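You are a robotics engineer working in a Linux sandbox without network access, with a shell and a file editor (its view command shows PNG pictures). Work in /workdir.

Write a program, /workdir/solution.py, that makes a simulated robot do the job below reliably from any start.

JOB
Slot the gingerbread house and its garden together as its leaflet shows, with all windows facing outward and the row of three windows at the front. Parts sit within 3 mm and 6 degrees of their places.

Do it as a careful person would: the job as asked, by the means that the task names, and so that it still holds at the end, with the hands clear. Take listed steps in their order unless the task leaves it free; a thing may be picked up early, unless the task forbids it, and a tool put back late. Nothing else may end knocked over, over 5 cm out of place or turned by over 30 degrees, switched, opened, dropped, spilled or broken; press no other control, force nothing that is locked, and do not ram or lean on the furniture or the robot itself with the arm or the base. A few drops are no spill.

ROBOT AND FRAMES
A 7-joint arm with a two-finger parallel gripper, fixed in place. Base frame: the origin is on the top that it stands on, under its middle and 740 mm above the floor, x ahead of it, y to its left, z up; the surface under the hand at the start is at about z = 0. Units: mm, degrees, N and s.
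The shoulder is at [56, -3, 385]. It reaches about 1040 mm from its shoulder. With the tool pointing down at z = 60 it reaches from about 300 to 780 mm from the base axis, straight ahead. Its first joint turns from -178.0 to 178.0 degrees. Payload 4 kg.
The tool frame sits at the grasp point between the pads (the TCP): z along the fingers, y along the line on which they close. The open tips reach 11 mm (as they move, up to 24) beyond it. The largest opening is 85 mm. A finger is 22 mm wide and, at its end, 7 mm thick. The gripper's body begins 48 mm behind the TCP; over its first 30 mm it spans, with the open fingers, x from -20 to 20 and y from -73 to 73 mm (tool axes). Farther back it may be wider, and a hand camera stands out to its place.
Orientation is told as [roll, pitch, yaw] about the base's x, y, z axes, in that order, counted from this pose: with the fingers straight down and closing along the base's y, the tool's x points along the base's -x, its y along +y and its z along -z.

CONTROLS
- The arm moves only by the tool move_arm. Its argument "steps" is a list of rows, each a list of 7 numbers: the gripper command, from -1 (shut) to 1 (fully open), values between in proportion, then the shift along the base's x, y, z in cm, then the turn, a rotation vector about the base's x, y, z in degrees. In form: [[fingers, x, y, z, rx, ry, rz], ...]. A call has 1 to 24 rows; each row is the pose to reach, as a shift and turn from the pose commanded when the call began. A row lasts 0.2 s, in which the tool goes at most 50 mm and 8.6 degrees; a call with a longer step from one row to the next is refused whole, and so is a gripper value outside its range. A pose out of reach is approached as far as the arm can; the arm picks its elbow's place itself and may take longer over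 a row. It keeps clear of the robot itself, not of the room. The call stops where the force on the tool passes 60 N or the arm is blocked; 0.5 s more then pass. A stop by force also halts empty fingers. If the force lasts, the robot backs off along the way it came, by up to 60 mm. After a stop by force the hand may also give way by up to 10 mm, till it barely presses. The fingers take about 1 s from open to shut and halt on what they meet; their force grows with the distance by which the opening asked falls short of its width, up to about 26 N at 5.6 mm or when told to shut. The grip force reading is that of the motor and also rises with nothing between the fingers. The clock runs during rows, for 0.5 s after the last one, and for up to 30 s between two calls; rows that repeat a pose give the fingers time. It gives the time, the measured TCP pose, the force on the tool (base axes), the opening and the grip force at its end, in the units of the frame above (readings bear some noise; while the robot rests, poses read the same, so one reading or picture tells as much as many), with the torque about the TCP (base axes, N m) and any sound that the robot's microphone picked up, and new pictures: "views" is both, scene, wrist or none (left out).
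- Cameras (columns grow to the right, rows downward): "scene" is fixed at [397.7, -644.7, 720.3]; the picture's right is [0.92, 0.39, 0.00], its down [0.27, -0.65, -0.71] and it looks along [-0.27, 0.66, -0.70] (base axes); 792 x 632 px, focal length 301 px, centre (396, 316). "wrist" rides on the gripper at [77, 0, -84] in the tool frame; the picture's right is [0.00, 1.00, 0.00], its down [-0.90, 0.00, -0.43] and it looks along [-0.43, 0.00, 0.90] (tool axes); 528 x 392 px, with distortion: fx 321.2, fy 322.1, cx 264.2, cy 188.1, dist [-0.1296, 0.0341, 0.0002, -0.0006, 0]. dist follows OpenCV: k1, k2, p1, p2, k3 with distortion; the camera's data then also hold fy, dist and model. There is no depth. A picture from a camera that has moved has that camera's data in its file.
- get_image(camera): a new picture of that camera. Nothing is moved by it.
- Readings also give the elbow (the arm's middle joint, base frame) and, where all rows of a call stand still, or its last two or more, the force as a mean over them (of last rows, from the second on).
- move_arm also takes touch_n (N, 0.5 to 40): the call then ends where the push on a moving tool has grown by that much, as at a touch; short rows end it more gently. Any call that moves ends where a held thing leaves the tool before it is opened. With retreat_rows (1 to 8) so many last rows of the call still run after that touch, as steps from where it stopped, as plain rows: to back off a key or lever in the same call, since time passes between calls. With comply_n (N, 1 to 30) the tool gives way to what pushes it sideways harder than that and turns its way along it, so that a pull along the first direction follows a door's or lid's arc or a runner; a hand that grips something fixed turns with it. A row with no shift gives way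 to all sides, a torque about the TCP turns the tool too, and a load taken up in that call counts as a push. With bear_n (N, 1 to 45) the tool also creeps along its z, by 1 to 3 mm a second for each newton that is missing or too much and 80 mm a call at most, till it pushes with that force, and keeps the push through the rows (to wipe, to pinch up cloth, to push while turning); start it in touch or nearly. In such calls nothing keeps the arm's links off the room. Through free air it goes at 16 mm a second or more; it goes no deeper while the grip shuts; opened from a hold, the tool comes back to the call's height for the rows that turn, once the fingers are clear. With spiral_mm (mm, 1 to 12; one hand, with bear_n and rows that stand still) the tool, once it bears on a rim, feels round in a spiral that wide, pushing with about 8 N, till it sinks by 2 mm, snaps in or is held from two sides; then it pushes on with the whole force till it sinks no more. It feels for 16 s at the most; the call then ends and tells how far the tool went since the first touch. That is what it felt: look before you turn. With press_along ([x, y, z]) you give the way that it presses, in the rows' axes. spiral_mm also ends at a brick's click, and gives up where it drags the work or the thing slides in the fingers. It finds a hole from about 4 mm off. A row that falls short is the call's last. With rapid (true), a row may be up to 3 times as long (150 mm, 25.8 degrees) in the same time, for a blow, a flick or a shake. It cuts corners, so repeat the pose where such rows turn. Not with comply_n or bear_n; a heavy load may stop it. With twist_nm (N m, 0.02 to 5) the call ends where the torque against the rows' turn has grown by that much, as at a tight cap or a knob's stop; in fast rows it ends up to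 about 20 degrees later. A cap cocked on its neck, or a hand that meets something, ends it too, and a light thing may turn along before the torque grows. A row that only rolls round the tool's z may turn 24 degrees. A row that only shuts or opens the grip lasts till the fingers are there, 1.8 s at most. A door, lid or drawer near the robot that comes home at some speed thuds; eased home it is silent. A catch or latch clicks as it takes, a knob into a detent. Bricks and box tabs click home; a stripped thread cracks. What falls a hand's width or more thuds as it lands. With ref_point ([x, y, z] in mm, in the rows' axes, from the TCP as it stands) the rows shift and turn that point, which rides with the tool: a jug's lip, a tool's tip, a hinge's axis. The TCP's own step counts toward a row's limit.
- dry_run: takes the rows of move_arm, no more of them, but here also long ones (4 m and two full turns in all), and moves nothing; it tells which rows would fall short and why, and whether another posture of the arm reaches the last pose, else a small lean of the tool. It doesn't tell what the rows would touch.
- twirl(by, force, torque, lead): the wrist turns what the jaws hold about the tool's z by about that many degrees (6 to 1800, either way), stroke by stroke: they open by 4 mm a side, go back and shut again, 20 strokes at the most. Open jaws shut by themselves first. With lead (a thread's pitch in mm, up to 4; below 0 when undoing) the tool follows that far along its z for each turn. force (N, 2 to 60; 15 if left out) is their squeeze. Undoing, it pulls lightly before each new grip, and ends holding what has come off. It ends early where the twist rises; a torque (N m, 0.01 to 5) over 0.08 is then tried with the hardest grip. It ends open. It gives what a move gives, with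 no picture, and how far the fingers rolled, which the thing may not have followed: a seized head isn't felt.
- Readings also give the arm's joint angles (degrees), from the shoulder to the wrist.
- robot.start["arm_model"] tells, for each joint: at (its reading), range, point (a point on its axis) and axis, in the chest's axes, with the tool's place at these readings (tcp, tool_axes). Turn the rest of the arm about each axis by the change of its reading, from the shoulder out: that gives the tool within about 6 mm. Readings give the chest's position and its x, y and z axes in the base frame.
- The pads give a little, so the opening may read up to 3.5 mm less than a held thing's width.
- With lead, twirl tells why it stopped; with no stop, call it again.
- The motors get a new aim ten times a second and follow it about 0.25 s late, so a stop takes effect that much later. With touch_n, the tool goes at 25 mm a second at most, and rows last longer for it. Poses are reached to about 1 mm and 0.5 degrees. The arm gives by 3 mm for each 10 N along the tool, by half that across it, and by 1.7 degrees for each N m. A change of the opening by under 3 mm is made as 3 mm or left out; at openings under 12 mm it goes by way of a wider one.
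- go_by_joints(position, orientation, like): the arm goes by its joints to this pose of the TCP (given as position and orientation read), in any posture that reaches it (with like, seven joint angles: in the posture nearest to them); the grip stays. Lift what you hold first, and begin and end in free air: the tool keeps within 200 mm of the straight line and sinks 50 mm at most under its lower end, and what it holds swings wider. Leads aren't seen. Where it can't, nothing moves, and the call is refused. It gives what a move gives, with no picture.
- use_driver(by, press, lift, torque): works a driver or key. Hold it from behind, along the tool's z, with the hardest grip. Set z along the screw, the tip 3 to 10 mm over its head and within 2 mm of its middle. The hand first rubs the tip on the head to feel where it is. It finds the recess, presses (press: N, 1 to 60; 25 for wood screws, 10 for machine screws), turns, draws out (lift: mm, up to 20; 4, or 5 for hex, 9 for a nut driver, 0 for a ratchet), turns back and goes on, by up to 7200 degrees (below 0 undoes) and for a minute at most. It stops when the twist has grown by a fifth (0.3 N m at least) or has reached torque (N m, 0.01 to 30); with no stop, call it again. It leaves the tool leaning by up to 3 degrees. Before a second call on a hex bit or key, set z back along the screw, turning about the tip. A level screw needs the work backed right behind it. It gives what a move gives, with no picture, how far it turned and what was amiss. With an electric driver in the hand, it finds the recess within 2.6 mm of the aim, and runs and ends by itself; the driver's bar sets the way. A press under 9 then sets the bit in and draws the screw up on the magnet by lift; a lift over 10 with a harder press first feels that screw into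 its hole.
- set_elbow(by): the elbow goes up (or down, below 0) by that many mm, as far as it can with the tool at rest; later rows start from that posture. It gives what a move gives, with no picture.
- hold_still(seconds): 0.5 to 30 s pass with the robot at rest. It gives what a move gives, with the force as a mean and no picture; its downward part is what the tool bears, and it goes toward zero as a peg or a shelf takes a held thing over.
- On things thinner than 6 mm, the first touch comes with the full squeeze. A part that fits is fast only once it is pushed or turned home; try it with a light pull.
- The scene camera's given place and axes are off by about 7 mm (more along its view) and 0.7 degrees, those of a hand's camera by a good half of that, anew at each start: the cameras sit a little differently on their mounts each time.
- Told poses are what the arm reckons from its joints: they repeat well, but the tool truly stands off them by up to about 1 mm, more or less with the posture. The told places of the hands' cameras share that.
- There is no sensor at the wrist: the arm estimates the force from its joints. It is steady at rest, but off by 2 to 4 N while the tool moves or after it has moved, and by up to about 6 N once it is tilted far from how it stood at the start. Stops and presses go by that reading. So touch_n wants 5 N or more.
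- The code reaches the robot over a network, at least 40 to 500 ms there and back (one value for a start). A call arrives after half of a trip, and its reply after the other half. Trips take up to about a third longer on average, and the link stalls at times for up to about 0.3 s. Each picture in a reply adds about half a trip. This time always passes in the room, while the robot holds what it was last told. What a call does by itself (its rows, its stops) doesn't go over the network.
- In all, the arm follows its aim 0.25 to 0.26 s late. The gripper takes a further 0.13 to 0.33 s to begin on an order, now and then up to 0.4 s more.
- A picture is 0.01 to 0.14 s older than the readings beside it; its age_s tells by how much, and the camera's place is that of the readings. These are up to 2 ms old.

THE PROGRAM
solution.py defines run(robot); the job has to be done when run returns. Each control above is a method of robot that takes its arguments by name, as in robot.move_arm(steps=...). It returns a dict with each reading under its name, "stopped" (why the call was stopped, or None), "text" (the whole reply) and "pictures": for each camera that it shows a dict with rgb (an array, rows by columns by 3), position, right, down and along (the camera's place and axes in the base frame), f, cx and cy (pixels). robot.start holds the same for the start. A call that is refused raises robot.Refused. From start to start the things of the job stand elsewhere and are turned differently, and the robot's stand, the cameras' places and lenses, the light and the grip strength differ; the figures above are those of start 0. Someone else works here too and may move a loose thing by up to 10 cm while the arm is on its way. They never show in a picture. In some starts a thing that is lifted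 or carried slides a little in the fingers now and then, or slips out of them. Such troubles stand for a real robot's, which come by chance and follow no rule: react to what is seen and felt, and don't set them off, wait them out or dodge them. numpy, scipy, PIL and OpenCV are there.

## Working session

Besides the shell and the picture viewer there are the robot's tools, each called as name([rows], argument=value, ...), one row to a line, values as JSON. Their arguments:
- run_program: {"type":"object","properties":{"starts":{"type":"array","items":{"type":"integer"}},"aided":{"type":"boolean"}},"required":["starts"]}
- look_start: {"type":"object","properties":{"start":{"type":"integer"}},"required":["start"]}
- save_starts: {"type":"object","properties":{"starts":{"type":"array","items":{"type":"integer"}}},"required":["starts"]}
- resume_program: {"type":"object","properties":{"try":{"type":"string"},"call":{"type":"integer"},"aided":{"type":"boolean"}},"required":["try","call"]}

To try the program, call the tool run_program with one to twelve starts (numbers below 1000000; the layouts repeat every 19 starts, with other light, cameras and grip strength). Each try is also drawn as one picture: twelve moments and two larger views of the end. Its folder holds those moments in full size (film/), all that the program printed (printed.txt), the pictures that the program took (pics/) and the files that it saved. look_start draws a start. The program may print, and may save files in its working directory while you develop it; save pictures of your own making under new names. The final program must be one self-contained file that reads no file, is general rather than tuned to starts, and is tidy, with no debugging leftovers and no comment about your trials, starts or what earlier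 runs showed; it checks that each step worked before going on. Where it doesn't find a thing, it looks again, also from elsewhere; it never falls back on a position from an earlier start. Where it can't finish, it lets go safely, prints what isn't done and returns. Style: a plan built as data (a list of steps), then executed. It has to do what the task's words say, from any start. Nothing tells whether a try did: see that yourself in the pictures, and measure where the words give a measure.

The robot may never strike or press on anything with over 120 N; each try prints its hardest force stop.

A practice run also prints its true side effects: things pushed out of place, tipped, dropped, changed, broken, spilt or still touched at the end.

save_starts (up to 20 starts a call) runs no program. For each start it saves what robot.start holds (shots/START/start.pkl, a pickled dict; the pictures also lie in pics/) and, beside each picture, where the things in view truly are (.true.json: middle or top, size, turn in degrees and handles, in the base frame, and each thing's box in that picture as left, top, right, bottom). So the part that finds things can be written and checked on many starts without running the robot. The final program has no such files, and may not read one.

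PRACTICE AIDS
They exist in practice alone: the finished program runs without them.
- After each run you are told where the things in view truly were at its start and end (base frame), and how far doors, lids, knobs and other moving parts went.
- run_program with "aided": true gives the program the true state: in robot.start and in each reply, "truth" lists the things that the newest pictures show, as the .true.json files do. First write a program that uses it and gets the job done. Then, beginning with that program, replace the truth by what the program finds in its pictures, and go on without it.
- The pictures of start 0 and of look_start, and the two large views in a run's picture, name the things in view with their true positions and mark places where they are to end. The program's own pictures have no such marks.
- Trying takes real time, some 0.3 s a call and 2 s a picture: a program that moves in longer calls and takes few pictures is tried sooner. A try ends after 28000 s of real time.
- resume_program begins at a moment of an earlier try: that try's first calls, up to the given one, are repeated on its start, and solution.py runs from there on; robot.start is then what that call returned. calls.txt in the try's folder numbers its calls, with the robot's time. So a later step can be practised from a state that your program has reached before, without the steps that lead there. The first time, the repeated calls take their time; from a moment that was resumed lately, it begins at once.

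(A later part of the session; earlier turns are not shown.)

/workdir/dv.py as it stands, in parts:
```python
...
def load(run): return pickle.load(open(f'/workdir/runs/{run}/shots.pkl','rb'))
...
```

```bash
cd /workdir; cat src/a_frames.py src/b_shapes.py
```

```text
"""Slot the gingerbread house and its garden together as the leaflet shows.

Every part has a 3-D model. The models are fitted to the hand camera's pictures to find the parts,
to see how a part sits in the fingers, and to line it up with its slot. PLAN lists the steps.
Lengths are in mm and angles in degrees; a pose is a 4 x 4 matrix.
"""
from dataclasses import dataclass, field
from itertools import product

import cv2
import numpy as np
from scipy.ndimage import gaussian_filter1d
from scipy.optimize import least_squares
from scipy.spatial.transform import Rotation

# ---------------------------------------------------------------- poses

X, Y, Z = np.eye(3)


def shift(*offset):
    pose = np.eye(4)
    pose[:3, 3] = np.ravel(offset)
    return pose


def turn(vector):
    pose = np.eye(4)
    pose[:3, :3] = Rotation.from_rotvec(np.array(vector, float), degrees=True).as_matrix()
    return pose


def frame(origin, x, z):
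    pose = shift(origin)
    pose[:3, :3] = np.column_stack([x, np.cross(z, x), z])
    return pose


def motion(six):
    return shift(six[:3]) @ turn(six[3:])


def six_of(pose):
    return np.r_[pose[:3, 3], Rotation.from_matrix(pose[:3, :3]).as_rotvec(degrees=True)]


def inv(pose):
    return np.linalg.inv(pose)


def apply(pose, points):
    return np.asarray(points, float) @ pose[:3, :3].T + pose[:3, 3]


def unit(vectors):
    return vectors / np.maximum(np.linalg.norm(vectors, axis=-1, keepdims=True), 1e-9)


def norm(vectors):
    return np.linalg.norm(vectors, axis=-1)


def heading(vector):
    return np.degrees(np.arctan2(vector[1], vector[0]))


def angle(a, b):
    return np.degrees(np.arccos(np.clip(unit(a) @ unit(b), -1, 1)))


def blend(a, b, share):
    """The pose that lies this share of the way from a to b."""
    return a @ motion(six_of(inv(a) @ b) * share)


# ---------------------------------------------------------------- shapes

# Colours as ranges of hue (degrees), saturation and value.
COLOURS = dict(
    ginger=((15, 33), (.55, 1), (.12, 1)),
    chocolate=((0, 28), (.25, .68), (.04, .62)),
    icing=((-180, 180), (0, .17), (.45, 1)),
    pane=((35, 56), (.2, 1), (.35, 1)),
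    amber=((33, 56), (.55, 1), (.25, 1)),
    red=((-14, 8), (.5, 1), (.12, 1)),
    fir=((100, 150), (.35, 1), (.08, 1)),
    lime=((62, 98), (.35, 1), (.15, 1)),
    wafer=((30, 58), (.3, .8), (.25, 1)),
    black=((-180, 180), (0, .45), (0, .33)),
    dull=((-180, 180), (0, .5), (0, .7)),
    wood=((30, 62), (.12, .42), (.3, 1)),
)
COLOUR_INDEX = {name: i for i, name in enumerate(COLOURS)}
UNKNOWN = len(COLOURS)
UPRIGHT = turn(90 * X)


def oblong(x0, x1, y0, y1, radius=0):
    """An anticlockwise outline, with rounded corners if asked."""
    corners = [(x1, y1), (x0, y1), (x0, y0), (x1, y0)]
    if not radius:
        return np.array(corners, float)
    inward = [(-1, -1), (1, -1), (1, 1), (-1, 1)]
    arcs = np.radians(np.linspace(0, 90, 5) + 90 * np.arange(4)[:, None])
    rims = np.stack([np.cos(arcs), np.sin(arcs)], -1)
    return (np.array(corners)[:, None] + radius * (np.array(inward)[:, None] + rims)).reshape(-1, 2)


def centred(width, depth, radius=0, x=0, y=0):
    return oblong(x - width / 2, x + width / 2, y - depth / 2, y + depth / 2, radius)


def circle(diameter, x=0, y=0):
    around = np.linspace(0, 2 * np.pi, 32, endpoint=False)
    return np.c_[np.cos(around), np.sin(around)] * diameter / 2 + [x, y]


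def mirrored(half):
    """A whole outline from its right half, given from the bottom up."""
    return np.array(half + [(-x, y) for x, y in half[::-1] if x], float)


def at_height(outline, z):
    return np.c_[outline, np.full(len(outline), z)]


def band(low, high, colour):
    return [([np.array([low[i - 1], low[i], high[i], high[i - 1]])], colour) for i in range(len(low))]


def slab(outline, z0, z1, colour, holes=()):
    """The faces of an outline drawn out along z. A face is its loops and its colour."""
    loops = [outline] + [hole[::-1] for hole in holes]
    faces = [([at_height(loop, z1) for loop in loops], colour), ([at_height(loop, z0)[::-1] for loop in loops], colour)]
    for loop in loops:
        faces += band(at_height(loop, z0), at_height(loop, z1), colour)
    return faces


def loft(*levels):
    """The faces over a row of (outline, z, colour up to the next level)."""
    rings = [at_height(outline, z) for outline, z, _ in levels]
    faces = [([rings[0][::-1]], levels[0][2]), ([rings[-1]], levels[-1][2])]
    for low, high, level in zip(rings, rings[1:], levels):
        faces += band(low, high, level[2])
    return faces


def lathe(*levels):
    return loft(*[(circle(diameter), z, colour) for diameter, z, colour in levels])


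def patch(outline, z, colour):
    return [([at_height(outline, z)], colour)]


def moved(pose, faces):
    return [([apply(pose, loop) for loop in loops], colour) for loops, colour in faces]


def plate(half, colour, trim=()):
    """An upright plate, 8 thick, with its trim towards -y."""
    return moved(UPRIGHT, slab(mirrored(half), -4, 4, colour) + list(trim))


def window(x0, x1, z0, z1, face=4):
    return slab(oblong(x0, x1, z0, z1), face, face + .6, 'pane')


class Shape:
    """Flat coloured faces, with points strewn along their edges and over their surface."""

    def __init__(self, faces):
        self.colour = np.array([COLOUR_INDEX[colour] for _, colour in faces])
        outer = [loops[0] for loops, _ in faces]
        twice_area = np.array([np.cross(loop, np.roll(loop, -1, 0)).sum(0) for loop in outer])
        self.normal, self.area = unit(twice_area), norm(twice_area) / 2
        self.origin = np.array([loop.mean(0) for loop in outer])
        first = unit(np.array([loop[1] - loop[0] for loop in outer]))
        self.axes = np.stack([first, np.cross(self.normal, first)], 1)
        self.sides = np.zeros((len(faces), max(sum(map(len, loops)) for loops, _ in faces), 2, 2), 'f4')
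        edges = {}
        for f, (loops, _) in enumerate(faces):
            ends = np.concatenate([np.stack([loop, np.roll(loop, -1, 0)], 1) for loop in loops])
            self.sides[f, :len(ends)] = (ends - self.origin[f]) @ self.axes[f].T
            for a, b in np.round(ends, 3):
                edges.setdefault((tuple(b), tuple(a)), [None, None])[1] = f
                edges.setdefault((tuple(a), tuple(b)), [None, None])[0] = f
        self.extent = np.abs(self.sides).max((1, 2))
        corners = np.concatenate(outer)
        self.low, self.high = corners.min(0), corners.max(0)
        self.middle, self.radius = (self.low + self.high) / 2, norm(self.high - self.low) / 2
        self.round = np.ptp(norm(corners[np.argsort(-norm(corners[:, :2]))[:32], :2])) < .01 and len(faces) > 90
        self._strew_edges([(a, b, f, f if g is None else g) for (a, b), (f, g) in edges.items()
                           if f is not None and (g is None or a < b)])
        self._strew_surface()

    def _strew_edges(self, edges):
        a, b = np.array([e[0] for e in edges]), np.array([e[1] for e in edges])
        counts = np.ceil(norm(b - a) / max(1, self.radius / 100)).astype(int)
        self.edge = np.repeat(np.arange(len(edges)), counts)
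        share = np.concatenate([(np.arange(n) + .5) / n for n in counts])
        self.step = ((b - a) / counts[:, None])[self.edge]
        self.point = a[self.edge] + share[:, None] * (b - a)[self.edge]
        self.beside = np.array([e[2:] for e in edges])[self.edge]
        self.rank = np.arange(len(share)) * .618034 % 1

    def _strew_surface(self):
        random = np.random.default_rng(0)
        chance = self.extent.prod(1)
        face = random.choice(len(chance), 3000, p=chance / chance.sum())
        flat = random.uniform(-1, 1, (len(face), 2)) * self.extent[face]
        inside = self._encloses(face, flat)
        face, flat = face[inside], flat[inside]
        points = self.origin[face] + np.einsum('nk,nkj->nj', flat, self.axes[face])
        bare = self.trace(points + 500 * self.normal[face], -self.normal[face])[1] == face
        self.spot, self.spot_face = points[bare], face[bare]
        self.cloud = np.r_[self.point[self.rank < .3], self.spot[:int(self.area.sum() / 60)]]

    def _encloses(self, face, flat):
        (x0, y0), (x1, y1) = (self.sides[face] - flat[:, None, None].astype('f4')).transpose(2, 3, 0, 1)
        return (((y0 > 0) != (y1 > 0)) & ((x0 * y1 > x1 * y0) == (y1 > y0))).sum(1) % 2 == 1

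    def trace(self, eye, rays):
        """How far each ray goes (in its own lengths) and which face it meets, or inf and -1."""
        eye = np.atleast_2d(eye)
        slope = rays @ self.normal.T
        reach = ((self.origin * self.normal).sum(1) - eye @ self.normal.T) / np.minimum(slope, -1e-9)
        u, v = [eye @ axis.T - (self.origin * axis).sum(1) + reach * (rays @ axis.T) for axis in self.axes.swapaxes(0, 1)]
        ray, face = np.nonzero((slope < 0) & (reach > 0) & (abs(u) <= self.extent[:, 0]) & (abs(v) <= self.extent[:, 1]))
        inside = self._encloses(face, np.c_[u[ray, face], v[ray, face]])
        order = np.argsort(-reach[ray, face][inside])
        ray, face = ray[inside][order], face[inside][order]
        distance, met = np.full(len(rays), np.inf), np.full(len(rays), -1)
        distance[ray], met[ray] = reach[ray, face], face
        return distance, met


BASE_TOP = 24
SLOPE = 38


def base_shape():
    holes = [centred(9, 51, x=-54, y=39), centred(9, 51, x=54, y=39), centred(39, 21, x=-21, y=-25.5),
             centred(23, 9, x=26, y=-19.5), centred(21, 9, x=-82, y=-59), centred(31, 9, x=-20, y=-97),
             centred(31, 9, x=48, y=-97), circle(10, 100, -51), circle(23, 94, -93)]
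    faces = slab(centred(232, 230, 10), 12, BASE_TOP, 'ginger', holes) + slab(centred(254, 254), 0, 12, 'dull')
    for y in (-36.5, -50.5, -64.5, -78.5):
        faces += slab(centred(24, 11, x=26, y=y), BASE_TOP, BASE_TOP + 1, 'icing')
    return Shape(faces)


def gable_shape():
    half = [(24, 0), (25, 1), (25, 11.5), (66, 11.5), (66, 55), (62, 61.3), (55.5, 61.3), (52.5, 58), (52.5, 36.5),
            (43.5, 36.5), (43.5, 129.2), (36, 135), (42.5, 143.3), (31.8, 151.7), (25.3, 143.5), (6, 158.5), (6, 178),
            (5, 179)]
    return Shape(plate(half, 'ginger'))


def wall_shape(windows):
    half = [(47.3, 0), (49.3, 2), (49.3, 25), (58.7, 25), (58.7, 2), (60.7, 0), (74, 0), (74, 109)]
    return Shape(plate(half, 'ginger', [face for bounds in windows for face in window(*bounds)]))


def roof_shape():
    outline = oblong(-80, 80, -40, 30.5, 3)
    outline = np.r_[outline[:5], [(38.5, 30.5), (38.5, 40), (-38.5, 40), (-38.5, 30.5)], outline[5:]]
    faces = slab(outline, 0, 7, 'chocolate', [oblong(x - 5, x + 5, -6, 9.5) for x in (-54, 54)])
    faces += slab(oblong(-36, 36, 37, 41), 7, 9.5, 'icing')
    faces += moved(frame((0, 0, 0), Y, X), slab(np.array([(-19.5, 7), (18.5, 7), (-5.1, 25.4)]), -16, 16, 'ginger'))
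    return Shape(faces + moved(shift(0, -19.5, 7) @ turn((90 - SLOPE) * X), window(-12, 12, 4, 20, 0)))


def stack_shape():
    cap = centred(27, 31, 2)
    return Shape(slab(centred(24, 28, 2), 0, 18, 'ginger') + slab(cap, 18, 29, 'icing', [circle(13)]))


def bay_shape():
    body = centred(38, 20, 1.5)
    faces = loft((centred(36, 18, .5), 0, 'ginger'), (body, 1, 'ginger'), (body, 53, 'icing'), (body, 56, 'icing'))
    return Shape(faces + moved(UPRIGHT, window(-15, 15, 20, 48, 10)))


def door_shape():
    return Shape(plate([(10, 0), (11, 1), (11, 11.5), (14, 11.5), (14, 57.3), (10.2, 64), (4, 67.5)], 'red',
                       [face for z0, z1 in ((17, 33.5), (40.3, 56.5)) for face in
                        slab(oblong(-8.3, 8.3, z0, z1), 4, 4.8, 'icing', [oblong(-6.9, 6.9, z0 + 1.4, z1 - 1.4)])]))


def railing_shape():
    half = [(14, 0), (15, 1), (15, 11.5), (25, 11.5), (25, 33), (20, 38), (15, 33), (10, 38), (5, 33), (0, 38)]
    return Shape(plate(half, 'chocolate', [face for x in range(-20, 21, 10) for face in
                                           slab(oblong(x - .8, x + .8, 12.5, 35), -5, 5, 'icing')]))


def leaflet_shape():
    return Shape(moved(turn(60 * X), slab(oblong(-210, 210, 0, 297), -2, 0, 'icing')))


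SHAPES = dict(
    base=base_shape(), gable=gable_shape(), roof=roof_shape(), stack=stack_shape(), bay=bay_shape(),
    door=door_shape(), railing=railing_shape(), leaflet=leaflet_shape(),
    front_wall=wall_shape([(x - 11.5, x + 11.5, 69, 98) for x in (-32, 0, 32)]),
    back_wall=wall_shape([(-14, 14, 70, 97), (-31.5, 31.5, 4, 56)]),
    trunk=Shape(plate([(9, 0), (10, 1), (10, 23.7), (25.2, 33.7), (27, 52), (19, 69), (6.3, 75.5), (4.5, 73.5),
                       (4.5, 43)], 'fir')),
    crown=Shape(plate([(4.5, 20), (4.5, 2), (6.5, 0), (18, 0), (26, 12), (27, 28), (19, 47), (6, 58)], 'lime')),
    pot=Shape(lathe((9, 0, 'wafer'), (12, 1.5, 'wafer'), (12, 28.5, 'wafer'), (9.5, 30, 'wafer'))
              + patch(circle(7), 30.1, 'chocolate')),
    pillar_box=Shape(lathe((19, 0, 'red'), (22, 1.5, 'red'), (22, 36, 'black'), (22, 39, 'red'), (22, 44, 'red'),
                           (24, 45, 'red'), (24, 48, 'red'), (8, 52, 'red'))),
    lamp=Shape(lathe((7, 0, 'black'), (9, 1, 'black'), (9, 72, 'amber'), (15, 75, 'amber'), (18, 90, 'black'),
                     (21, 91, 'black'), (2, 100, 'black'))),
)


def fingertip(width):
    """How far the tips reach beyond the TCP at this opening."""
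    return np.sqrt(57 ** 2 - (width / 2 - 5.2) ** 2) - 32.7


def hand_boxes(width):
    """The hand as boxes in the tool frame: x0, x1, y0, y1, z0, z1. The first two are the pads."""
    tip, y = fingertip(width), width / 2
    finger = [(-11, 11, y, y + 7.5, tip - 37.5, tip), (-8, 8, y + 7, y + 15, tip - 37.5, tip - 5),
              (-16, 16, y, y + 33, tip - 53, tip - 36), (-20, 20, min(y, 18), y + 45 - .3 * y, tip - 72, tip - 52),
              (-20, 20, 0, 64 + .28 * y, -100, -48)]
    boxes = [box for x0, x1, y0, y1, z0, z1 in finger for box in ((x0, x1, y0, y1, z0, z1), (x0, x1, -y1, -y0, z0, z1))]
    return np.array(boxes + [(-40, 40, -40, 40, -200, -96), (-58, -28, -20, 20, -125, -80), (38, 100, -15, 15, -120, -80),
                             (35, 88, -47, 47, -178, -128)], float)
```

```bash
cd /workdir; cat src/c_vision.py src/c_search.py src/d0.py
```

```text
# ---------------------------------------------------------------- vision

def colour_maps(rgb):
    """For each colour, how well each pixel agrees with it (0 to 1)."""
    hue, saturation, value = cv2.cvtColor(cv2.GaussianBlur(rgb, (0, 0), .6), cv2.COLOR_RGB2HSV).transpose(2, 0, 1)
    maps = []
    for hues, saturations, values in COLOURS.values():
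        off = abs((hue - np.mean(hues) + 180) % 360 - 180) - (hues[1] - hues[0]) / 2
        error = (np.maximum(off, 0) / (3 + .6 / (saturation * value + .02))) ** 2
        error += ((saturation - np.clip(saturation, *saturations)) / .07) ** 2
        error += ((value - np.clip(value, *values)) / .07) ** 2
        maps.append(np.exp(-error / 2))
    return np.array(maps, 'f2')


class View:
    """A picture from the hand's camera, with the tool's pose and the fingers as they were."""

    def __init__(self, reply, mount):
        picture = reply['pictures']['wrist']
        self.rgb = np.ascontiguousarray(picture['rgb'][..., :3], 'f4') / 255
        self.size = np.array(self.rgb.shape[1::-1])
        self.lens = np.array([[picture['f'], 0, picture['cx']], [0, picture['fy'], picture['cy']], [0, 0, 1]], float)
        self.distortion = np.array(picture['dist'], float)
        self.told = shift(picture['position'])
        self.told[:3, :3] = Rotation.from_matrix(np.c_[picture['right'], picture['down'], picture['along']]).as_matrix()
        self.camera = self.told @ mount
        self.tool = self.told @ inv(CAMERA_ON_TOOL)
        self.maps = colour_maps(self.rgb)
        self.free = self._free_of_fingers(reply['width'])

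    def _free_of_fingers(self, width):
        free = np.zeros(self.rgb.shape[:2], 'u1')
        free[4:-4, 4:-4] = 1
        for box in hand_boxes(width)[:8]:
            corners = apply(self.tool, list(product(*box.reshape(3, 2))))
            pairs = np.linspace(corners[:, None], corners[None], 4).reshape(-1, 3)
            cv2.fillConvexPoly(free, cv2.convexHull(np.round(self.project(pairs)).astype('i4')), 0)
        return free > 0

    def project(self, points):
        local = (points - self.camera[:3, 3]) @ self.camera[:3, :3]
        flat = local[..., :2] / np.maximum(local[..., 2:], 1e-3)
        square = np.minimum((flat ** 2).sum(-1, keepdims=True), 2)
        k1, k2, p1, p2, k3 = self.distortion
        flat = flat * (1 + square * (k1 + square * (k2 + square * k3)) + 2 * np.clip(flat, -2, 2) @ [[p2], [p1]])
        return (flat + square * [p2, p1]) * np.diag(self.lens)[:2] + self.lens[:2, 2]

    def rays(self, pixels):
        flat = cv2.undistortPoints(np.array(pixels, float).reshape(-1, 1, 2), self.lens, self.distortion)[:, 0]
        return unit(np.c_[flat, np.ones(len(flat))]) @ self.camera[:3, :3].T

    def cell(self, pixels):
        columns_rows = np.clip(np.round(pixels), 0, self.size - 1).astype(int)
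        return columns_rows[..., 1], columns_rows[..., 0]

    def shows(self, pixels):
        return self.free[self.cell(pixels)]

    def agreement(self, colour, pixels):
        return self.maps[(colour, *self.cell(pixels))].astype('f4')

    def trace(self, rays, scene):
        """What the rays would meet among the (shape, pose) pairs: distance, which pair, colour and normal."""
        eye, count = self.camera[:3, 3], len(rays)
        distance, which, colour, normal = np.full(count, np.inf), np.full(count, -1), np.full(count, UNKNOWN), 0 * rays
        for i, (shape, pose) in enumerate(scene):
            near = np.flatnonzero(norm(np.cross(rays, apply(pose, shape.middle) - eye)) < shape.radius)
            if len(near):
                reach, face = shape.trace(apply(inv(pose), eye), rays[near] @ pose[:3, :3])
                first = reach < distance[near]
                near, face = near[first], face[first]
                distance[near], which[near], colour[near] = reach[first], i, shape.colour[face]
                normal[near] = shape.normal[face] @ pose[:3, :3].T
        return distance, which, colour, normal


@dataclass
class Fit:
    pose: np.ndarray
    edges: float = 0            # share of the edges due in the pictures that are there
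    colours: float = 0          # share of the surface that has its colour
    count: int = 0              # edge points due in the pictures
    spread: np.ndarray = None   # covariance of the pose, in the thing's own axes

    @property
    def quality(self):
        return self.edges * self.colours * min(1, self.count / 12)


def due_edges(view, shape, pose, others, floor):
    """Edge points that the picture should show: index, pixel, direction across, colours and tilts of both sides."""
    eye = view.camera[:3, 3]
    facing = ((apply(inv(pose), eye) - shape.origin) * shape.normal).sum(1)[shape.beside] > 0
    normals, colours = shape.normal[shape.beside] @ pose[:3, :3].T, shape.colour[shape.beside]
    marked = (normals.prod(1).sum(1) < .65) | (colours[:, 0] != colours[:, 1]) | (shape.beside[:, 0] == shape.beside[:, 1])
    points = apply(pose, shape.point)
    pixels = view.project(points)
    along = view.project(apply(pose, shape.point + shape.step)) - pixels
    index = np.flatnonzero(facing.any(1) & (marked | ~facing.all(1)) & (shape.rank < norm(along) / 3)
                           & view.shows(pixels) & (points[:, 2] > floor))
    index = index[np.argsort(shape.rank[index] / norm(along[index]))[:700]]
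    if not len(index):
        return None
    pixels, across = pixels[index], unit(along[index]) @ [[0, -1], [1, 0]]
    sides = pixels + 1.3 * np.array([across, -across])
    rays = np.r_[unit(points[index] - eye), view.rays(sides)]
    distance, _, colour, normal = [a.reshape(3, len(index), *a.shape[1:]) for a in view.trace(rays, [(shape, pose)] + others)]
    colour, normal = colour[1:], normal[1:]
    own = (colour == colours[index].T) & ((normal * normals[index].swapaxes(0, 1)).sum(2) > .9)
    crease = facing[index].all(1) & (shape.beside[index, 0] != shape.beside[index, 1])
    plain = np.where(crease, own.all(0), ((colour == colours[index].T) & facing[index].T).any(0))
    contrast = (colour[0] != colour[1]) | (normal.prod(0).sum(1) < .65)
    keep = plain & contrast & (distance[0] > norm(points[index] - eye) - .4) & view.shows(sides).all(0)
    return (index[keep], pixels[keep], across[keep], colour[:, keep], normal[:, keep, 2]) if keep.any() else None


def find_edges(view, pixels, across, colour, upward, span):
    """The best few steps in the picture across each edge point: their offsets and how well they fit."""
    offsets = np.arange(-span - 2, span + 2.1, .5)
    line = pixels[:, None] + offsets[:, None] * across[:, None]
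    lanes = [(line + k * (across @ [[0, 1], [-1, 0]])[:, None]).astype('f4') for k in (-.8, .8)]
    profile = np.mean([cv2.remap(view.rgb, lane, None, cv2.INTER_CUBIC, borderMode=cv2.BORDER_REPLICATE) for lane in lanes], 0)
    gradient = gaussian_filter1d(profile, 1.4, axis=1, order=1, mode='nearest') * 2 * 255
    strength = norm(gradient)
    before, here, after = strength[:, 3:-5], strength[:, 4:-4], strength[:, 5:-3]
    line, weight = line[:, 4:-4], here ** 2 / (here ** 2 + 8 ** 2) * (here > before) * (here >= after)
    for side, sign in ((0, 1), (1, -1)):
        known = (colour[side] != UNKNOWN)[:, None]
        expected = np.minimum(colour[side], colour[1 - side]) if not known.all() else colour[side]
        expected = np.where(known, colour[side][:, None], expected[:, None])
        agreement = np.max([view.agreement(expected, line + sign * k * across[:, None]) for k in (1.5, 3)], 0)
        weight *= np.where(known, .06 + .94 * agreement, 1 - .6 * agreement)
    brighter = gradient[:, 4:-4].sum(2) * np.where(colour[0] == colour[1], np.round(upward[0] - upward[1]), 0)[:, None]
    weight *= np.where(brighter < 0, .15, 1) * (.4 + .6 * here / (here.max(1, keepdims=True) + 1e-6)) * view.shows(line)
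    peak = offsets[4:-4] + .25 * np.clip((before - after) / np.minimum(before - 2 * here + after, -1e-6), -1, 1)
    best = np.argsort(-weight, 1)[:, :3]
    return np.take_along_axis(peak, best, 1), np.take_along_axis(weight, best, 1)


def colour_share(views, shape, pose, others, floor):
    shares = []
    for view in views:
        eye, points = view.camera[:3, 3], apply(pose, shape.spot[:600])
        pixels = view.project(points)
        distance = view.trace(unit(points - eye), [(shape, pose)] + others)[0]
        seen = view.shows(pixels) & (abs(distance - norm(points - eye)) < .1) & (points[:, 2] > floor)
        shares += list(view.agreement(shape.colour[shape.spot_face[:600][seen]], pixels[seen]))
    return float(np.mean(shares)) if len(shares) > 3 else 0


def fit(views, shape, start, spread, others=(), floor=-np.inf, spans=(8, 3), prior=None):
    """Move a shape till its edges lie on those in the pictures.

    spread is how far it may be from the prior pose (or the start): six deviations or a covariance, in its own axes.
    """
    others, pose = list(others), start
    prior = start if prior is None else prior
    stiffness = np.linalg.inv(np.diag(np.square(spread)) if np.ndim(spread) == 1 else spread)
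    for span in spans:
        found = []
        for view in views:
            due = due_edges(view, shape, pose, others, floor)
            if due:
                index, pixels, across = due[:3]
                slopes = np.array([((view.project(apply(pose @ motion(d), shape.point[index])) - pixels) * across).sum(1)
                                   for d in np.eye(6) * .01]).T / .01
                scale = view.lens[0, 0] / norm(apply(pose, shape.point[index]) - view.camera[:3, 3])
                shared = np.bincount(shape.edge[index])[shape.edge[index]] / 2 + .5
                variance = .2 ** 2 + shared * (.1 ** 2 + (.08 * scale) ** 2)
                found.append((slopes, variance, due[3][0] != due[3][1], *find_edges(view, *due[1:], span)))
        if not found:
            return Fit(start)
        slopes, variance, bold, offsets, weights = [np.concatenate(column) for column in zip(*found)]
        pull, step = stiffness @ six_of(inv(pose) @ prior), np.zeros(6)
        for width in np.geomspace(span / 2, .5, 14):
            miss = offsets - (slopes @ step)[:, None]
            belief = weights / (1 + (miss / width) ** 2 / 3) ** 3
            belief /= belief.sum(1, keepdims=True) + .06
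            information = slopes.T @ (slopes * (belief.sum(1) / variance)[:, None]) + stiffness
            step = np.linalg.solve(information, slopes.T @ ((belief * offsets).sum(1) / variance) + pull)
        pose = pose @ motion(step)
    there = np.minimum(1, 3 * (weights * (abs(offsets - (slopes @ step)[:, None]) < 1.2)).max(1))
    return Fit(pose, float(np.average(there, weights=.3 + bold)), colour_share(views, shape, pose, others, floor),
               len(there), np.linalg.inv(information))


def probes(shape, rest, floor):
    """Points on a resting shape and just outside its edges, each with two normals, a colour and a group."""
    spots = apply(rest, shape.spot)
    normals, colours = shape.normal @ rest[:3, :3].T, shape.colour
    usable = (spots[:, 2] > floor) & (normals[shape.spot_face, 2] > -.5)
    pools = [np.flatnonzero(usable & (colours[shape.spot_face] == colour)) for colour in range(UNKNOWN)]
    shares = np.sqrt([len(pool) for pool in pools])
    chosen = np.concatenate([pool[:int(110 * share / shares.sum() + 2)] for pool, share in zip(pools, shares)])
    face = shape.spot_face[chosen]
    rims = apply(rest, shape.point)
    sharp = np.flatnonzero((normals[shape.beside].prod(1).sum(1) < .1) & (rims[:, 2] > floor))
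    if len(sharp) < 100:
        sharp = np.flatnonzero((normals[shape.beside].prod(1).sum(1) < .95) & (rims[:, 2] > floor))
    sharp = np.random.default_rng(0).permutation(sharp)[:70]
    pair = shape.beside[sharp]
    outside = rims[sharp] + (2.5 + shape.radius / 50) * unit(normals[pair].sum(1))
    upper = pair[np.arange(len(pair)), normals[pair, 2].argmax(1)]
    return (np.r_[spots[chosen], outside], np.r_[normals[face], normals[pair[:, 0]]], np.r_[0 * normals[face], normals[pair[:, 1]]],
            colours[np.r_[face, upper]], np.r_[colours[face], np.full(len(pair), UNKNOWN)])


def spin(points, yaws):
    """Points turned about the vertical, for many turns at once."""
    cos, sin = np.cos(np.radians(yaws)), np.sin(np.radians(yaws))
    x, y, z = np.moveaxis(points, -1, 0)
    return np.stack(np.broadcast_arrays(cos * x - sin * y, sin * x + cos * y, z), -1)


def likeness(views, probe, places):
    """How well the pictures' colours suit the shape at each place (x, y, yaw)."""
    points, first, second, colour, group = probe
    groups = (group[:, None] == np.unique(group)).astype('f4')
    origins, outside = at_height(places[:, :2], 0), group == UNKNOWN
    agreed, counted = np.zeros((2, len(places), groups.shape[1]))
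    for view in views:
        near = np.flatnonzero((abs(view.project(origins + points.mean(0) * Z) / view.size - .5) < .6).all(1))
        eye = spin(view.camera[:3, 3] - origins[near], -places[near, 2])
        active = (eye @ first.T > (first * points).sum(1)) != (eye @ second.T > (second * points).sum(1))
        pixels = view.project(spin(points[None], places[near, 2:]) + origins[near, None])
        active = active & view.shows(pixels)
        agreed[near] += (abs(outside - view.agreement(colour, pixels)) * active) @ groups
        counted[near] += active @ groups
    weights = groups.sum(0) / len(group)
    return np.exp(np.log((agreed + .15 + .05 * counted) / (counted + 1.5)) @ weights)


def search(views, shape, rest, floor=0, near=None, radius=np.inf, keep=5):
    """The likeliest poses of a shape that rests as given, anywhere or near a point."""
    random, probe = np.random.default_rng(1), probes(shape, rest, floor)
    points, colours = probe[0][probe[4] != UNKNOWN], probe[3][probe[4] != UNKNOWN]
    places = []
    for view, colour in product(views, np.unique(colours)):
        pixels = np.argwhere((view.maps[colour] > .5) & view.free)[:, ::-1]
        if len(pixels) < 4:
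            continue
        squares = np.unique(pixels // 12 @ [1, 1000], return_inverse=True, return_counts=True)
        chance = squares[2][squares[1]] ** -.5
        rays = view.rays(pixels[random.choice(len(pixels), 6000, p=chance / chance.sum())])
        yaws, eye = random.uniform(-180, 180, len(rays)), view.camera[:3, 3]
        anchors = spin(random.choice(points[colours == colour], len(rays)), yaws)
        spots = (eye + rays * (anchors[:, 2:] - eye[2]) / np.minimum(rays[:, 2:], -.05) - anchors)[:, :2]
        good = (norm(spots) < 1050) & (norm(spots - (0 if near is None else near[:2])) < radius)
        places.append(np.c_[spots, yaws][good][:min(12 * len(squares[0]), 2500)])
    places = np.concatenate(places + [np.zeros((0, 3))])
    if not len(places):
        return []
    size = np.array([2 + shape.radius / 15] * 2 + [10])
    for count, scale in ((120, 1), (80, .8), (50, .5), (40, .3), (40, .15), (keep, 0)):
        scores = np.concatenate([likeness(views, probe, some) for some in np.array_split(places, len(places) // 2000 + 1)])
        places, best = places[np.argsort(-scores)[:3000]], []
        while len(places) and len(best) < count:
            best.append(places[0])
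            apart, turned = norm(places[:, :2] - places[0, :2]), abs((places[:, 2] - places[0, 2] + 180) % 360 - 180)
            places = places[(apart > 8 + shape.radius / 4) | ((turned > 40) & (not shape.round))]
        places = np.concatenate([best] + [best + random.normal(size=(len(best), 3)) * size * scale for _ in range(14)])
    return [shift(x, y, 0) @ turn(yaw * Z) @ rest for x, y, yaw in best]


TOOL_DOWN = turn(180 * Y)
CAMERA_ON_TOOL = frame((77, 0, -84), Y, unit(np.array([-.43, 0, .9])))
```

```bash
cd /workdir; cat src/e_arm.py dv.py tmp/rec.py tmp/tune.py tmp/t1.py
```

```text
# ---------------------------------------------------------------- the arm

FULL_OPENING = 85.2


def tool_pose(reply):
    pose = shift(reply['position'])
    pose[:3, :3] = Rotation.from_euler('xyz', reply['orientation'], degrees=True).as_matrix()
    return pose @ TOOL_DOWN


class Linkage:
    """The arm with its elbow held up. A posture is: swing, lean, bend, twist, wrist and roll."""

    LOW = np.array([-165, -60, 14, -85, 10, -168])
    HIGH = np.array([165, 110, 143, 85, 112, 168])

    def __init__(self, start):
        model = start['arm_model']
        points = np.array(list(model['point']) + [model['tcp']]) @ np.array(start['chest axes']) + start['chest position']
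        self.shoulder = np.r_[points[0, :2], points[1, 2]]
        self.upper, self.fore, self.hand = norm(points[[3, 5, 7]] - points[[1, 3, 5]])

    def posture(self, tool):
        wrist = apply(tool, -self.hand * Z) - self.shoulder
        cosine = (wrist @ wrist - self.upper ** 2 - self.fore ** 2) / (2 * self.upper * self.fore)
        bend = np.arccos(np.clip(cosine, -1, 1))
        lean = angle(wrist, Z) - heading((self.upper + self.fore * np.cos(bend), self.fore * np.sin(bend)))
        forearm = turn(heading(wrist) * Z) @ turn((lean + np.degrees(bend)) * Y)
        rest = (inv(forearm) @ tool)[:3, :3]
        return np.array([heading(wrist), lean, np.degrees(bend), heading(rest[:, 2]), angle(rest[:, 2], Z),
                         heading(rest[2] * [1, -1, 0])])

    def joints(self, posture):
        """The elbow's and the wrist's place, and the tool's pose."""
        swing, lean, bend, twist, wrist, roll = posture
        elbow = shift(self.shoulder) @ turn(swing * Z) @ turn(lean * Y) @ shift(self.upper * Z)
        middle = elbow @ turn(bend * Y) @ shift(self.fore * Z)
        return elbow[:3, 3], middle[:3, 3], middle @ turn(twist * Z) @ turn(wrist * Y) @ turn((roll + 180) * Z) @ shift(self.hand * Z)

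    def margin(self, tool):
        """How far the nearest joint is from its end at this pose; below 0 it is out of reach."""
        posture = self.posture(tool)
        return min((posture - self.LOW).min(), (self.HIGH - posture).min())

    def sweep(self, a, b):
        """Poses from a to b along which every joint turns evenly."""
        first, last = self.posture(a), self.posture(b)
        count = int(abs(last - first).max() / 8) + 1
        return [self.joints(posture)[2] for posture in np.linspace(first, last, count + 1)[1:-1]] + [b]


class Arm:
    """Moves the tool by poses, and keeps the last reply."""

    def __init__(self, robot):
        self.robot, self.reply = robot, robot.start
        self.linkage = Linkage(robot.start)
        self.aim, self.opening = self.pose, FULL_OPENING

    @property
    def pose(self):
        return tool_pose(self.reply)

    def follow(self, poses, speed=1., hold=0, opening=None, look=False, **options):
        """Go through the poses in straight lines. Returns whether nothing stopped the arm."""
        self.opening = self.opening if opening is None else min(opening, FULL_OPENING)
        rows = [self.aim]
        for pose in poses:
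            start, way = rows[-1], six_of(inv(rows[-1]) @ pose)
            count = int(max(norm(way[:3]) / 45, norm(way[3:]) / 8) / speed) + 1
            rows += [blend(start, pose, k / count) for k in range(1, count + 1)]
        rows = rows[1:] + rows[-1:] * hold
        for first in range(0, len(rows), 20):
            batch = rows[first:first + 20]
            steps = [[2 * self.opening / FULL_OPENING - 1, *(row - self.aim)[:3, 3] / 10, *six_of(row @ inv(self.aim))[3:]]
                     for row in batch]
            if look and first + 20 >= len(rows):
                options['views'] = 'wrist'
            self.reply = self.robot.move_arm(steps=np.array(steps).tolist(), **options)
            self.aim = batch[-1]
            error = six_of(inv(self.aim) @ self.pose)
            if self.reply['stopped'] or 'out of reach' in self.reply['text'] or norm(error[:3]) > 6:
                self.aim = self.pose
                return False
        return True

    def raise_elbow(self):
        elbow = self.linkage.joints(self.linkage.posture(self.pose))[0]
        if norm(elbow - self.reply['elbow']) > 90:
            self.reply = self.robot.set_elbow(by=float(np.clip(elbow[2] - self.reply['elbow'][2], 5, 200) + 20))


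def camera_pose(target, distance, bearing, dip):
    """The tool's pose at which the hand's camera looks at a point, along this bearing and so far below the level."""
    camera = turn(bearing * Z) @ turn(dip * Y) @ frame((0, 0, 0), Y, X)
    return shift(target) @ camera @ shift(-distance * Z) @ inv(CAMERA_ON_TOOL)


import sys,pickle,numpy as np,time,json,os
np.set_printoptions(precision=2,suppress=True,linewidth=160)
exec(compile(''.join(open(f'/workdir/src/{n}.py').read() for n in ('a_frames','b_shapes','c_vision','c_search','d0','e_arm')),'all','exec'))
def load(run): return pickle.load(open(f'/workdir/runs/{run}/shots.pkl','rb'))
def P(x,y,z,yaw): return shift(x,y,z)@turn(yaw*Z)
def show(T): return np.r_[T[:3,3],Rotation.from_matrix(T[:3,:3]).as_euler('xyz',degrees=True)]
def draw(view,items,others=(),floor=-1e9,sc=3,crop=True,size=None):
    im=cv2.resize((np.clip(view.rgb,0,1)**.8*255).astype('u1'),None,fx=sc,fy=sc,interpolation=cv2.INTER_CUBIC);allp=[]
    for shape,pose in items:
        d=due_edges(view,shape,pose,list(others)+[i for i in items if i[1] is not pose],floor)
        if not d: continue
        off,w=find_edges(view,*d[1:],3);ok=(w*(abs(off)<1.2)).max(1)>.2
        for p,k in zip(d[1],ok): cv2.circle(im,tuple(np.round(((p+.5)*sc-.5)*8).astype(int)),10,(0,255,0) if k else (255,0,255),-1,cv2.LINE_AA,3)
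        allp+=list(d[1])
    if crop and allp:
        a=np.array(allp);c=(a.min(0)+a.max(0))/2;h=(a.max(0)-a.min(0)).max()/2+12
        im=cv2.getRectSubPix(im,(int(2*h*sc),)*2,tuple(c*sc))
    if size: im=cv2.resize(im,(size,size) if crop else (size,int(size*392/528)),interpolation=cv2.INTER_AREA if im.shape[1]>size else cv2.INTER_CUBIC)
    return im[::-1,::-1]
def sheet(ims,out,cols=3):
    h=max(i.shape[0] for i in ims);w=max(i.shape[1] for i in ims);o=np.zeros((h*((len(ims)+cols-1)//cols),w*cols,3),'u1')
    for k,i in enumerate(ims): o[k//cols*h:k//cols*h+i.shape[0],k%cols*w:k%cols*w+i.shape[1]]=i
    cv2.imwrite(out,o[...,::-1])
import pickle as _p
class Rec:
    def __init__(s,r): s.r=r;s.start=r.start;s.Refused=r.Refused;s.shots=[];s.log=[]
    def __getattr__(s,n):
        def f(**k):
            o=getattr(s.r,n)(**k)
            if 'wrist' in (o.get('pictures') or {}): s.shots.append(o)
            s.log.append((n,k,{a:b for a,b in o.items() if a!='pictures'}))
            return o
        return f
    def save(s): _p.dump(s.shots,open('shots.pkl','wb'));_p.dump(s.log,open('log.pkl','wb'))
exec(open('/workdir/dv.py').read())
_se=Shape._strew_edges
def _se2(self,edges):
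    _se(self,edges);self.a=np.array([e[0] for e in edges]);self.b=np.array([e[1] for e in edges])
Shape._strew_edges=_se2
def tune(build,theta,groups,sd=1.5,iters=(6,4,3,2),he=None,out=None,size=380,cols=5,cam=(.3,.05)):
    """groups: (views,pose,spread,others,floor)"""
    names=list(theta);th=np.array([theta[k] for k in names],float);th0=th.copy();groups=[list(g) for g in groups]
    nv=sum(len(g[0]) for g in groups);D=np.zeros((nv,6));cams=[v.camera.copy() for g in groups for v in g[0]];H=np.zeros(6)
    priors=[g[1].copy() for g in groups]
    for span in iters:
        sh=Shape(build(**dict(zip(names,th))));dP=[]
        share=((sh.point-sh.a[sh.edge])*(sh.b-sh.a)[sh.edge]).sum(1)/((sh.b-sh.a)[sh.edge]**2).sum(1)
        for k in range(len(th)):
            t=th.copy();t[k]+=.05;s2=Shape(build(**dict(zip(names,t))));assert len(s2.a)==len(sh.a),names[k]
            sw=norm(s2.a-sh.a)>norm(s2.b-sh.a);a2=np.where(sw[:,None],s2.b,s2.a);b2=np.where(sw[:,None],s2.a,s2.b)
            dP.append((a2[sh.edge]+share[:,None]*(b2-a2)[sh.edge]-sh.point)/.05)
        n=len(th)+6*len(groups)+6*nv+6;rows=[];vi=0
        for gi,g in enumerate(groups):
            views,pose,spread,others,floor=g
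            if span==iters[0]: pose=g[1]=fit(views,sh,pose,spread,others,floor,spans=(14,7,4)).pose
            for v in views:
                d=due_edges(v,sh,pose,list(others),floor)
                if d:
                    idx,pix,ac=d[:3];J=np.zeros((len(idx),n));m=lambda W:((v.project(W)-pix)*ac).sum(1)/.01;W=apply(pose,sh.point[idx])
                    for k in range(len(th)): J[:,k]=m(apply(pose,sh.point[idx]+.01*dP[k][idx]))
                    for k,e in enumerate(np.eye(6)*.01):
                        J[:,len(th)+6*gi+k]=m(apply(pose@motion(e),sh.point[idx]))
                        J[:,len(th)+6*len(groups)+6*vi+k]=J[:,n-6+k]=m(apply(v.camera@inv(motion(e))@inv(v.camera),W))
                    cnt=np.bincount(sh.edge[idx])[sh.edge[idx]]/2+.5
                    rows.append((J,.04+cnt*.03,*find_edges(v,*d[1:],span)))
                vi+=1
        J,var,off,w=[np.concatenate(c) for c in zip(*rows)]
        st=np.r_[np.full(len(th),sd**-2.),np.concatenate([np.array(g[2],float)**-2 for g in groups]),np.tile(np.repeat(cam,3)**-2.,nv),np.full(6,.1 if he else 1e6)]
        pull=st*np.r_[th0-th,np.concatenate([six_of(inv(g[1])@p) for g,p in zip(groups,priors)]),-D.ravel(),-H];x=np.zeros(n)
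        for width in np.geomspace(span/2,.5,14):
            b=w/(1+((off-(J@x)[:,None])/width)**2/3)**3;b/=b.sum(1,keepdims=True)+.06
            A=J.T@(J*(b.sum(1)/var)[:,None])+np.diag(st);x=np.linalg.solve(A,J.T@((b*off).sum(1)/var)+pull)
        th+=x[:len(th)];D+=x[len(th)+6*len(groups):-6].reshape(-1,6);H+=x[-6:];vi=0
        for gi,g in enumerate(groups):
            g[1]=g[1]@motion(x[len(th)+6*gi:][:6])
            for v in g[0]: v.camera=cams[vi]@motion(D[vi]+H);vi+=1
    sg=np.sqrt(np.diag(np.linalg.inv(A)))
    print(' '.join(f'{k}={t:.2f}({s:.2f})' for k,t,s in zip(names,th,sg)))
    r=abs(off-(J@x)[:,None])[np.arange(len(w)),b.argmax(1)];print('med res',np.median(r).round(3),'poses',*[show(g[1]) for g in groups],'cam',D.std(0),'H',H)
    sh=Shape(build(**dict(zip(names,th))))
    if out: sheet([draw(v,[(sh,g[1])],g[3],g[4],sc=4,size=size) for g in groups for v in g[0]][:cols*3],out,cols)
    return sh,groups
M=motion(np.load('/workdir/tmp/he5.npy'))
_R={}
def VS(run,ids):
    if run not in _R: _R[run]=load(f'{run:03d}_start1')
    return [View(_R[run][i],M) for i in ids]
FLAT=[3,3,.5,.1,.1,5]
exec(open('dv.py').read())
S=load('013_start1');M=motion(np.load('tmp/he5.npy'));V=[View(s,M) for s in S[:6]]
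print({k:s.round for k,s in SHAPES.items()})
for name,z,fl in (('base',0,0),('leaflet',0,0),('gable',5,18),('front_wall',5,18),('back_wall',5,18),('trunk',5,18),('crown',5,18),('railing',5,18),('door',5,18),('roof',0,0),('stack',0,0),('bay',0,0),('pot',0,0),('pillar_box',0,0),('lamp',5,26)):
    t=time.time();sh=SHAPES[name];G=search(V,sh,shift(0,0,z),fl,keep=5);t1=time.time();print(name,round(t1-t,1))
    for g in G:
        f=fit(V,sh,g,[5,5,1,.3,.3,10],floor=fl-.1,spans=(5,3))
        print('   ',show(g)[[0,1,5]],likeness(V,probes(sh,shift(0,0,z),fl),show(g)[None,[0,1,5]]),show(f.pose)[[0,1,2,5]],round(f.edges,2),round(f.colours,2),f.count)
```

View /workdir/start0/pics/000_scene.png

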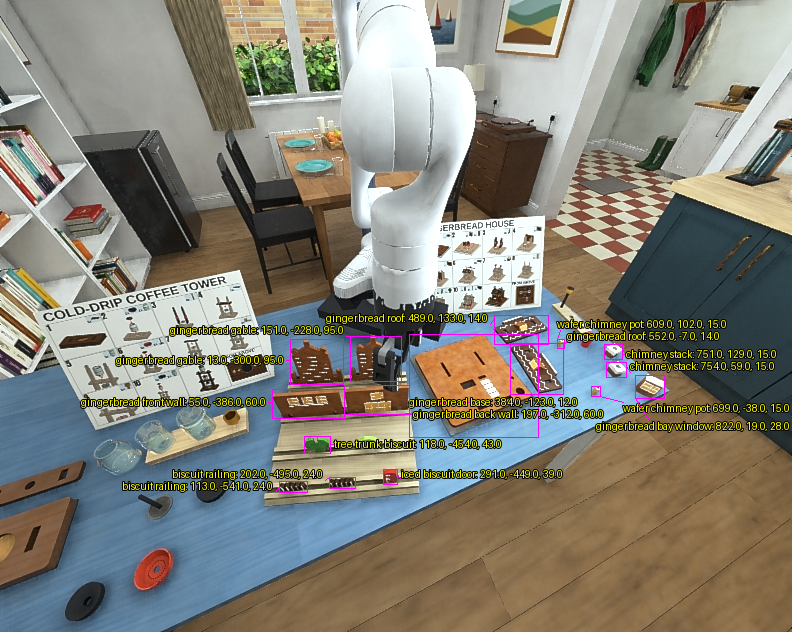

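```bash
cd /workdir; ls shots/1 shots/1/pics; python -c "
import json
for t in json.load(open('shots/1/pics/000_scene.true.json')): print(str(t)[:330])
" 2>&1 | head -50; cat tmp/ex7.py; ls runs/013_start1 runs/013_start1/pics | head -20
```

```text
shots/1:
pics
start.pkl

shots/1/pics:
000_scene.json
000_scene.png
000_scene.true.json
000_wrist.json
000_wrist.png
000_wrist.true.json
time_s
things
def run(robot):
    robot=Rec(robot);a=Arm(robot);L=a.linkage
    np.set_printoptions(precision=1,suppress=True,linewidth=200)
    def go(T,z=0,look=True):
        up=a.aim.copy();up[2,3]=max(up[2,3],z);T2=T.copy();T2[2,3]=max(T2[2,3],z)
        ok=a.follow([up]+L.sweep(up,T2)+[T],hold=2,look=look);j=a.reply['joint angles']
        t=a.reply['time_s'];a.raise_elbow()
        print(len(robot.shots)-1,ok,L.posture(T),np.array(j),np.array(a.reply['joint angles']) if a.reply['time_s']>t else '',round(a.reply['time_s']-t,1))
    a.follow([shift(0,0,80)@a.aim])
    for az in (-100,-60,-20,20,60,100):
        go(camera_pose(L.shoulder*[1,1,0]+apply(turn(az*Z),(600,0,0)),520,az+180,90))
    for yaw,dip in ((49,80),(139,55),(229,80),(300,60),(180,89)): go(camera_pose((452,-158,24),260,yaw,dip),300)
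    for name,p,d,views in (('stack',(641,-13,15),135,((53,60),(143,45),(233,45),(300,50),(180,85))),('pillar',(607,-41,26),145,((53,50),(250,35),(143,35),(180,80))),
         ('pot',(722,66,15),125,((90,50),(160,40),(230,35),(180,85))),('bay',(714,140,28),140,((110,45),(200,45),(290,35),(250,35),(180,85))),
         ('roof',(573,61,10),175,((135,45),(135,85),(225,50),(300,50),(80,60))),('lamp',(607,255,65),150,((90,35),(250,35),(200,45),(200,85))),
         ('crown',(264,-359,35),150,((137,45),(47,55),(227,55),(100,85))),('trunk',(189,-438,45),150,((137,35),(47,55),(227,55),(100,85))),
         ('rail',(281,-450,25),135,((137,35),(47,50),(227,50),(100,85))),('door',(350,-377,40),145,((137,35),(47,50),(227,50),(100,85)))):
        print(name)
        for yaw,dip in views:
            T=camera_pose(p,d,yaw,dip)
            if L.margin(T)<0 or T[2,3]<p[2]*2+10: print('skip',yaw,dip,L.posture(T),T[2,3]);continue
            go(T,260 if name=='lamp' or p[1]<-300 else 170)
    T=shift(450,-160,120)@turn(139*Z)@TOOL_DOWN;go(T,300,False)
    def err(T): return (a.pose-T)[:3,3]
    print('same approach');
    for k in range(6): a.follow([shift(0,0,3)@T,T]);print(err(T),end=' ')
    print('\ncorrected');c=np.zeros(3)
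    for k in range(8): c-=err(T)*[1,1,0];a.follow([shift(c+[0,0,3])@T,shift(c)@T]);print(err(T),end=' ')
    print('\nstill')
    for k in range(5): a.follow([],hold=3);print(err(T),end=' ')
    for rep in range(3):
        print('\ndescent');a.follow([shift(20*(rep-1),10,10)@T,T])
        for k in range(8): U=shift(0,0,-2*k)@T;a.follow([U]);print(err(U),end=' ')
    for rep in range(2):
        print('\ndescent fb');a.follow([shift(20*(rep-1),10,10)@T,T]);c=np.zeros(3)
        for k in range(10): U=shift(0,0,-2*k)@T;a.follow([shift(c)@U]);c-=.6*err(U)*[1,1,0];print(err(U),end=' ')
    for rep in range(2):
        print('\nwiggle');U=shift(5*rep,0,0)@T
        for k in range(8): a.follow([shift(2,2,0)@U,shift(-1,-1,0)@U,shift(.5,.5,0)@U,U] if rep else [shift(2,2,2)@U,U],hold=1);print(err(U),end=' ')
    robot.save()
runs/013_start1:
calls.txt
film
film.png
log.pkl
pics
printed.txt
shots.pkl
solution.py

runs/013_start1/pics:
000_scene.json
000_scene.png
000_wrist.json
000_wrist.png
002_wrist.json
002_wrist.png
003_wrist.json
003_wrist.png
005_wrist.json
```

```bash
cd /workdir; python -c "
import json,numpy as np
d=json.load(open('shots/1/pics/000_scene.true.json'))
for t in d['things'][:40]: print(str(t)[:260])
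" | head -14; python - <<'E'
import json,numpy as np
np.set_printoptions(precision=0,suppress=True,linewidth=220)
from collections import Counter
c=Counter()
for s in range(19):
    d={}
    for cam in('scene','wrist'):
        for t in json.load(open(f'/workdir/shots/{s}/pics/000_{cam}.true.json'))['things']: d[str({k:v for k,v in t.items() if 'box' not in k or k=='name'})]=t
    c.update(t['name'] for t in d.values())
print(c)
E
```

```text
{'name': 'gingerbread base', 'centre': [454.0, -160.0, 12.0], 'size': [254.0, 254.0, 24.0], 'yaw': 49.0, 'tilt': 0, 'foot_top_z': [0.0, 24.0], 'box': [417, 298, 552, 410]}
{'name': 'gingerbread gable', 'centre': [39.0, -328.0, 95.0], 'size': [132.0, 8.0, 179.0], 'yaw': 47.0, 'tilt': 0, 'foot_top_z': [5.0, 184.0], 'box': [282, 309, 338, 360]}
{'name': 'gingerbread gable', 'centre': [146.0, -215.0, 95.0], 'size': [132.0, 8.0, 179.0], 'yaw': 47.0, 'tilt': 0, 'foot_top_z': [5.0, 184.0], 'box': [343, 286, 390, 338]}
{'name': 'gingerbread front wall', 'centre': [106.0, -395.0, 60.0], 'size': [148.0, 8.0, 109.0], 'yaw': 47.0, 'tilt': 0, 'foot_top_z': [5.0, 114.0], 'box': [282, 347, 353, 394]}
{'name': 'gingerbread back wall', 'centre': [216.0, -279.0, 60.0], 'size': [148.0, 8.0, 109.0], 'yaw': 47.0, 'tilt': 0, 'foot_top_z': [5.0, 114.0], 'box': [351, 322, 409, 367]}
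{'name': 'gingerbread roof', 'centre': [573.0, 61.0, 14.0], 'size': [160.0, 80.0, 27.0], 'yaw': 45.0, 'tilt': 0, 'foot_top_z': [0.0, 27.0], 'box': [507, 285, 565, 319]}
{'name': 'chimney stack', 'centre': [641.0, -13.0, 15.0], 'size': [27.0, 31.0, 29.0], 'yaw': 53.0, 'tilt': 0, 'foot_top_z': [0.0, 29.0], 'box': [550, 314, 569, 331]}
{'name': 'wafer chimney pot', 'centre': [691.0, 23.0, 15.0], 'size': [12.0, 12.0, 30.0], 'yaw': -28.0, 'tilt': 0, 'foot_top_z': [0.0, 30.0], 'box': [574, 313, 583, 323]}
{'name': 'biscuit railing', 'centre': [212.0, -523.0, 24.0], 'size': [50.0, 8.0, 38.0], 'yaw': 47.0, 'tilt': 0, 'foot_top_z': [5.0, 43.0], 'box': [325, 436, 350, 453]}
{'name': 'gingerbread roof', 'centre': [507.0, 157.0, 14.0], 'size': [160.0, 80.0, 27.0], 'yaw': 50.0, 'tilt': 0, 'foot_top_z': [0.0, 27.0], 'box': [492, 259, 544, 291]}
{'name': 'chimney stack', 'centre': [709.0, -71.0, 15.0], 'size': [27.0, 31.0, 29.0], 'yaw': -143.0, 'tilt': 0, 'foot_top_z': [0.0, 29.0], 'box': [576, 338, 595, 355]}
{'name': 'wafer chimney pot', 'centre': [722.0, 66.0, 15.0], 'size': [12.0, 12.0, 30.0], 'yaw': 48.0, 'tilt': 0, 'foot_top_z': [0.0, 30.0], 'box': [585, 305, 594, 314]}
{'name': 'biscuit railing', 'centre': [281.0, -450.0, 24.0], 'size': [50.0, 8.0, 38.0], 'yaw': 47.0, 'tilt': 0, 'foot_top_z': [5.0, 43.0], 'box': [369, 416, 391, 432]}
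{'name': 'iced biscuit door', 'centre': [350.0, -377.0, 39.0], 'size': [28.0, 8.0, 68.0], 'yaw': 47.0, 'tilt': 0, 'foot_top_z': [5.0, 73.0], 'box': [414, 394, 427, 410]}
Counter({'gingerbread gable': 38, 'gingerbread roof': 38, 'chimney stack': 38, 'biscuit railing': 38, 'wafer chimney pot': 36, 'gingerbread base': 19, 'gingerbread front wall': 19, 'gingerbread back wall': 19, 'iced biscuit door': 19, 'gingerbread bay window': 19, 'tree trunk biscuit': 19, 'tree crown biscuit': 1, 'liquorice lamp post': 1})
```

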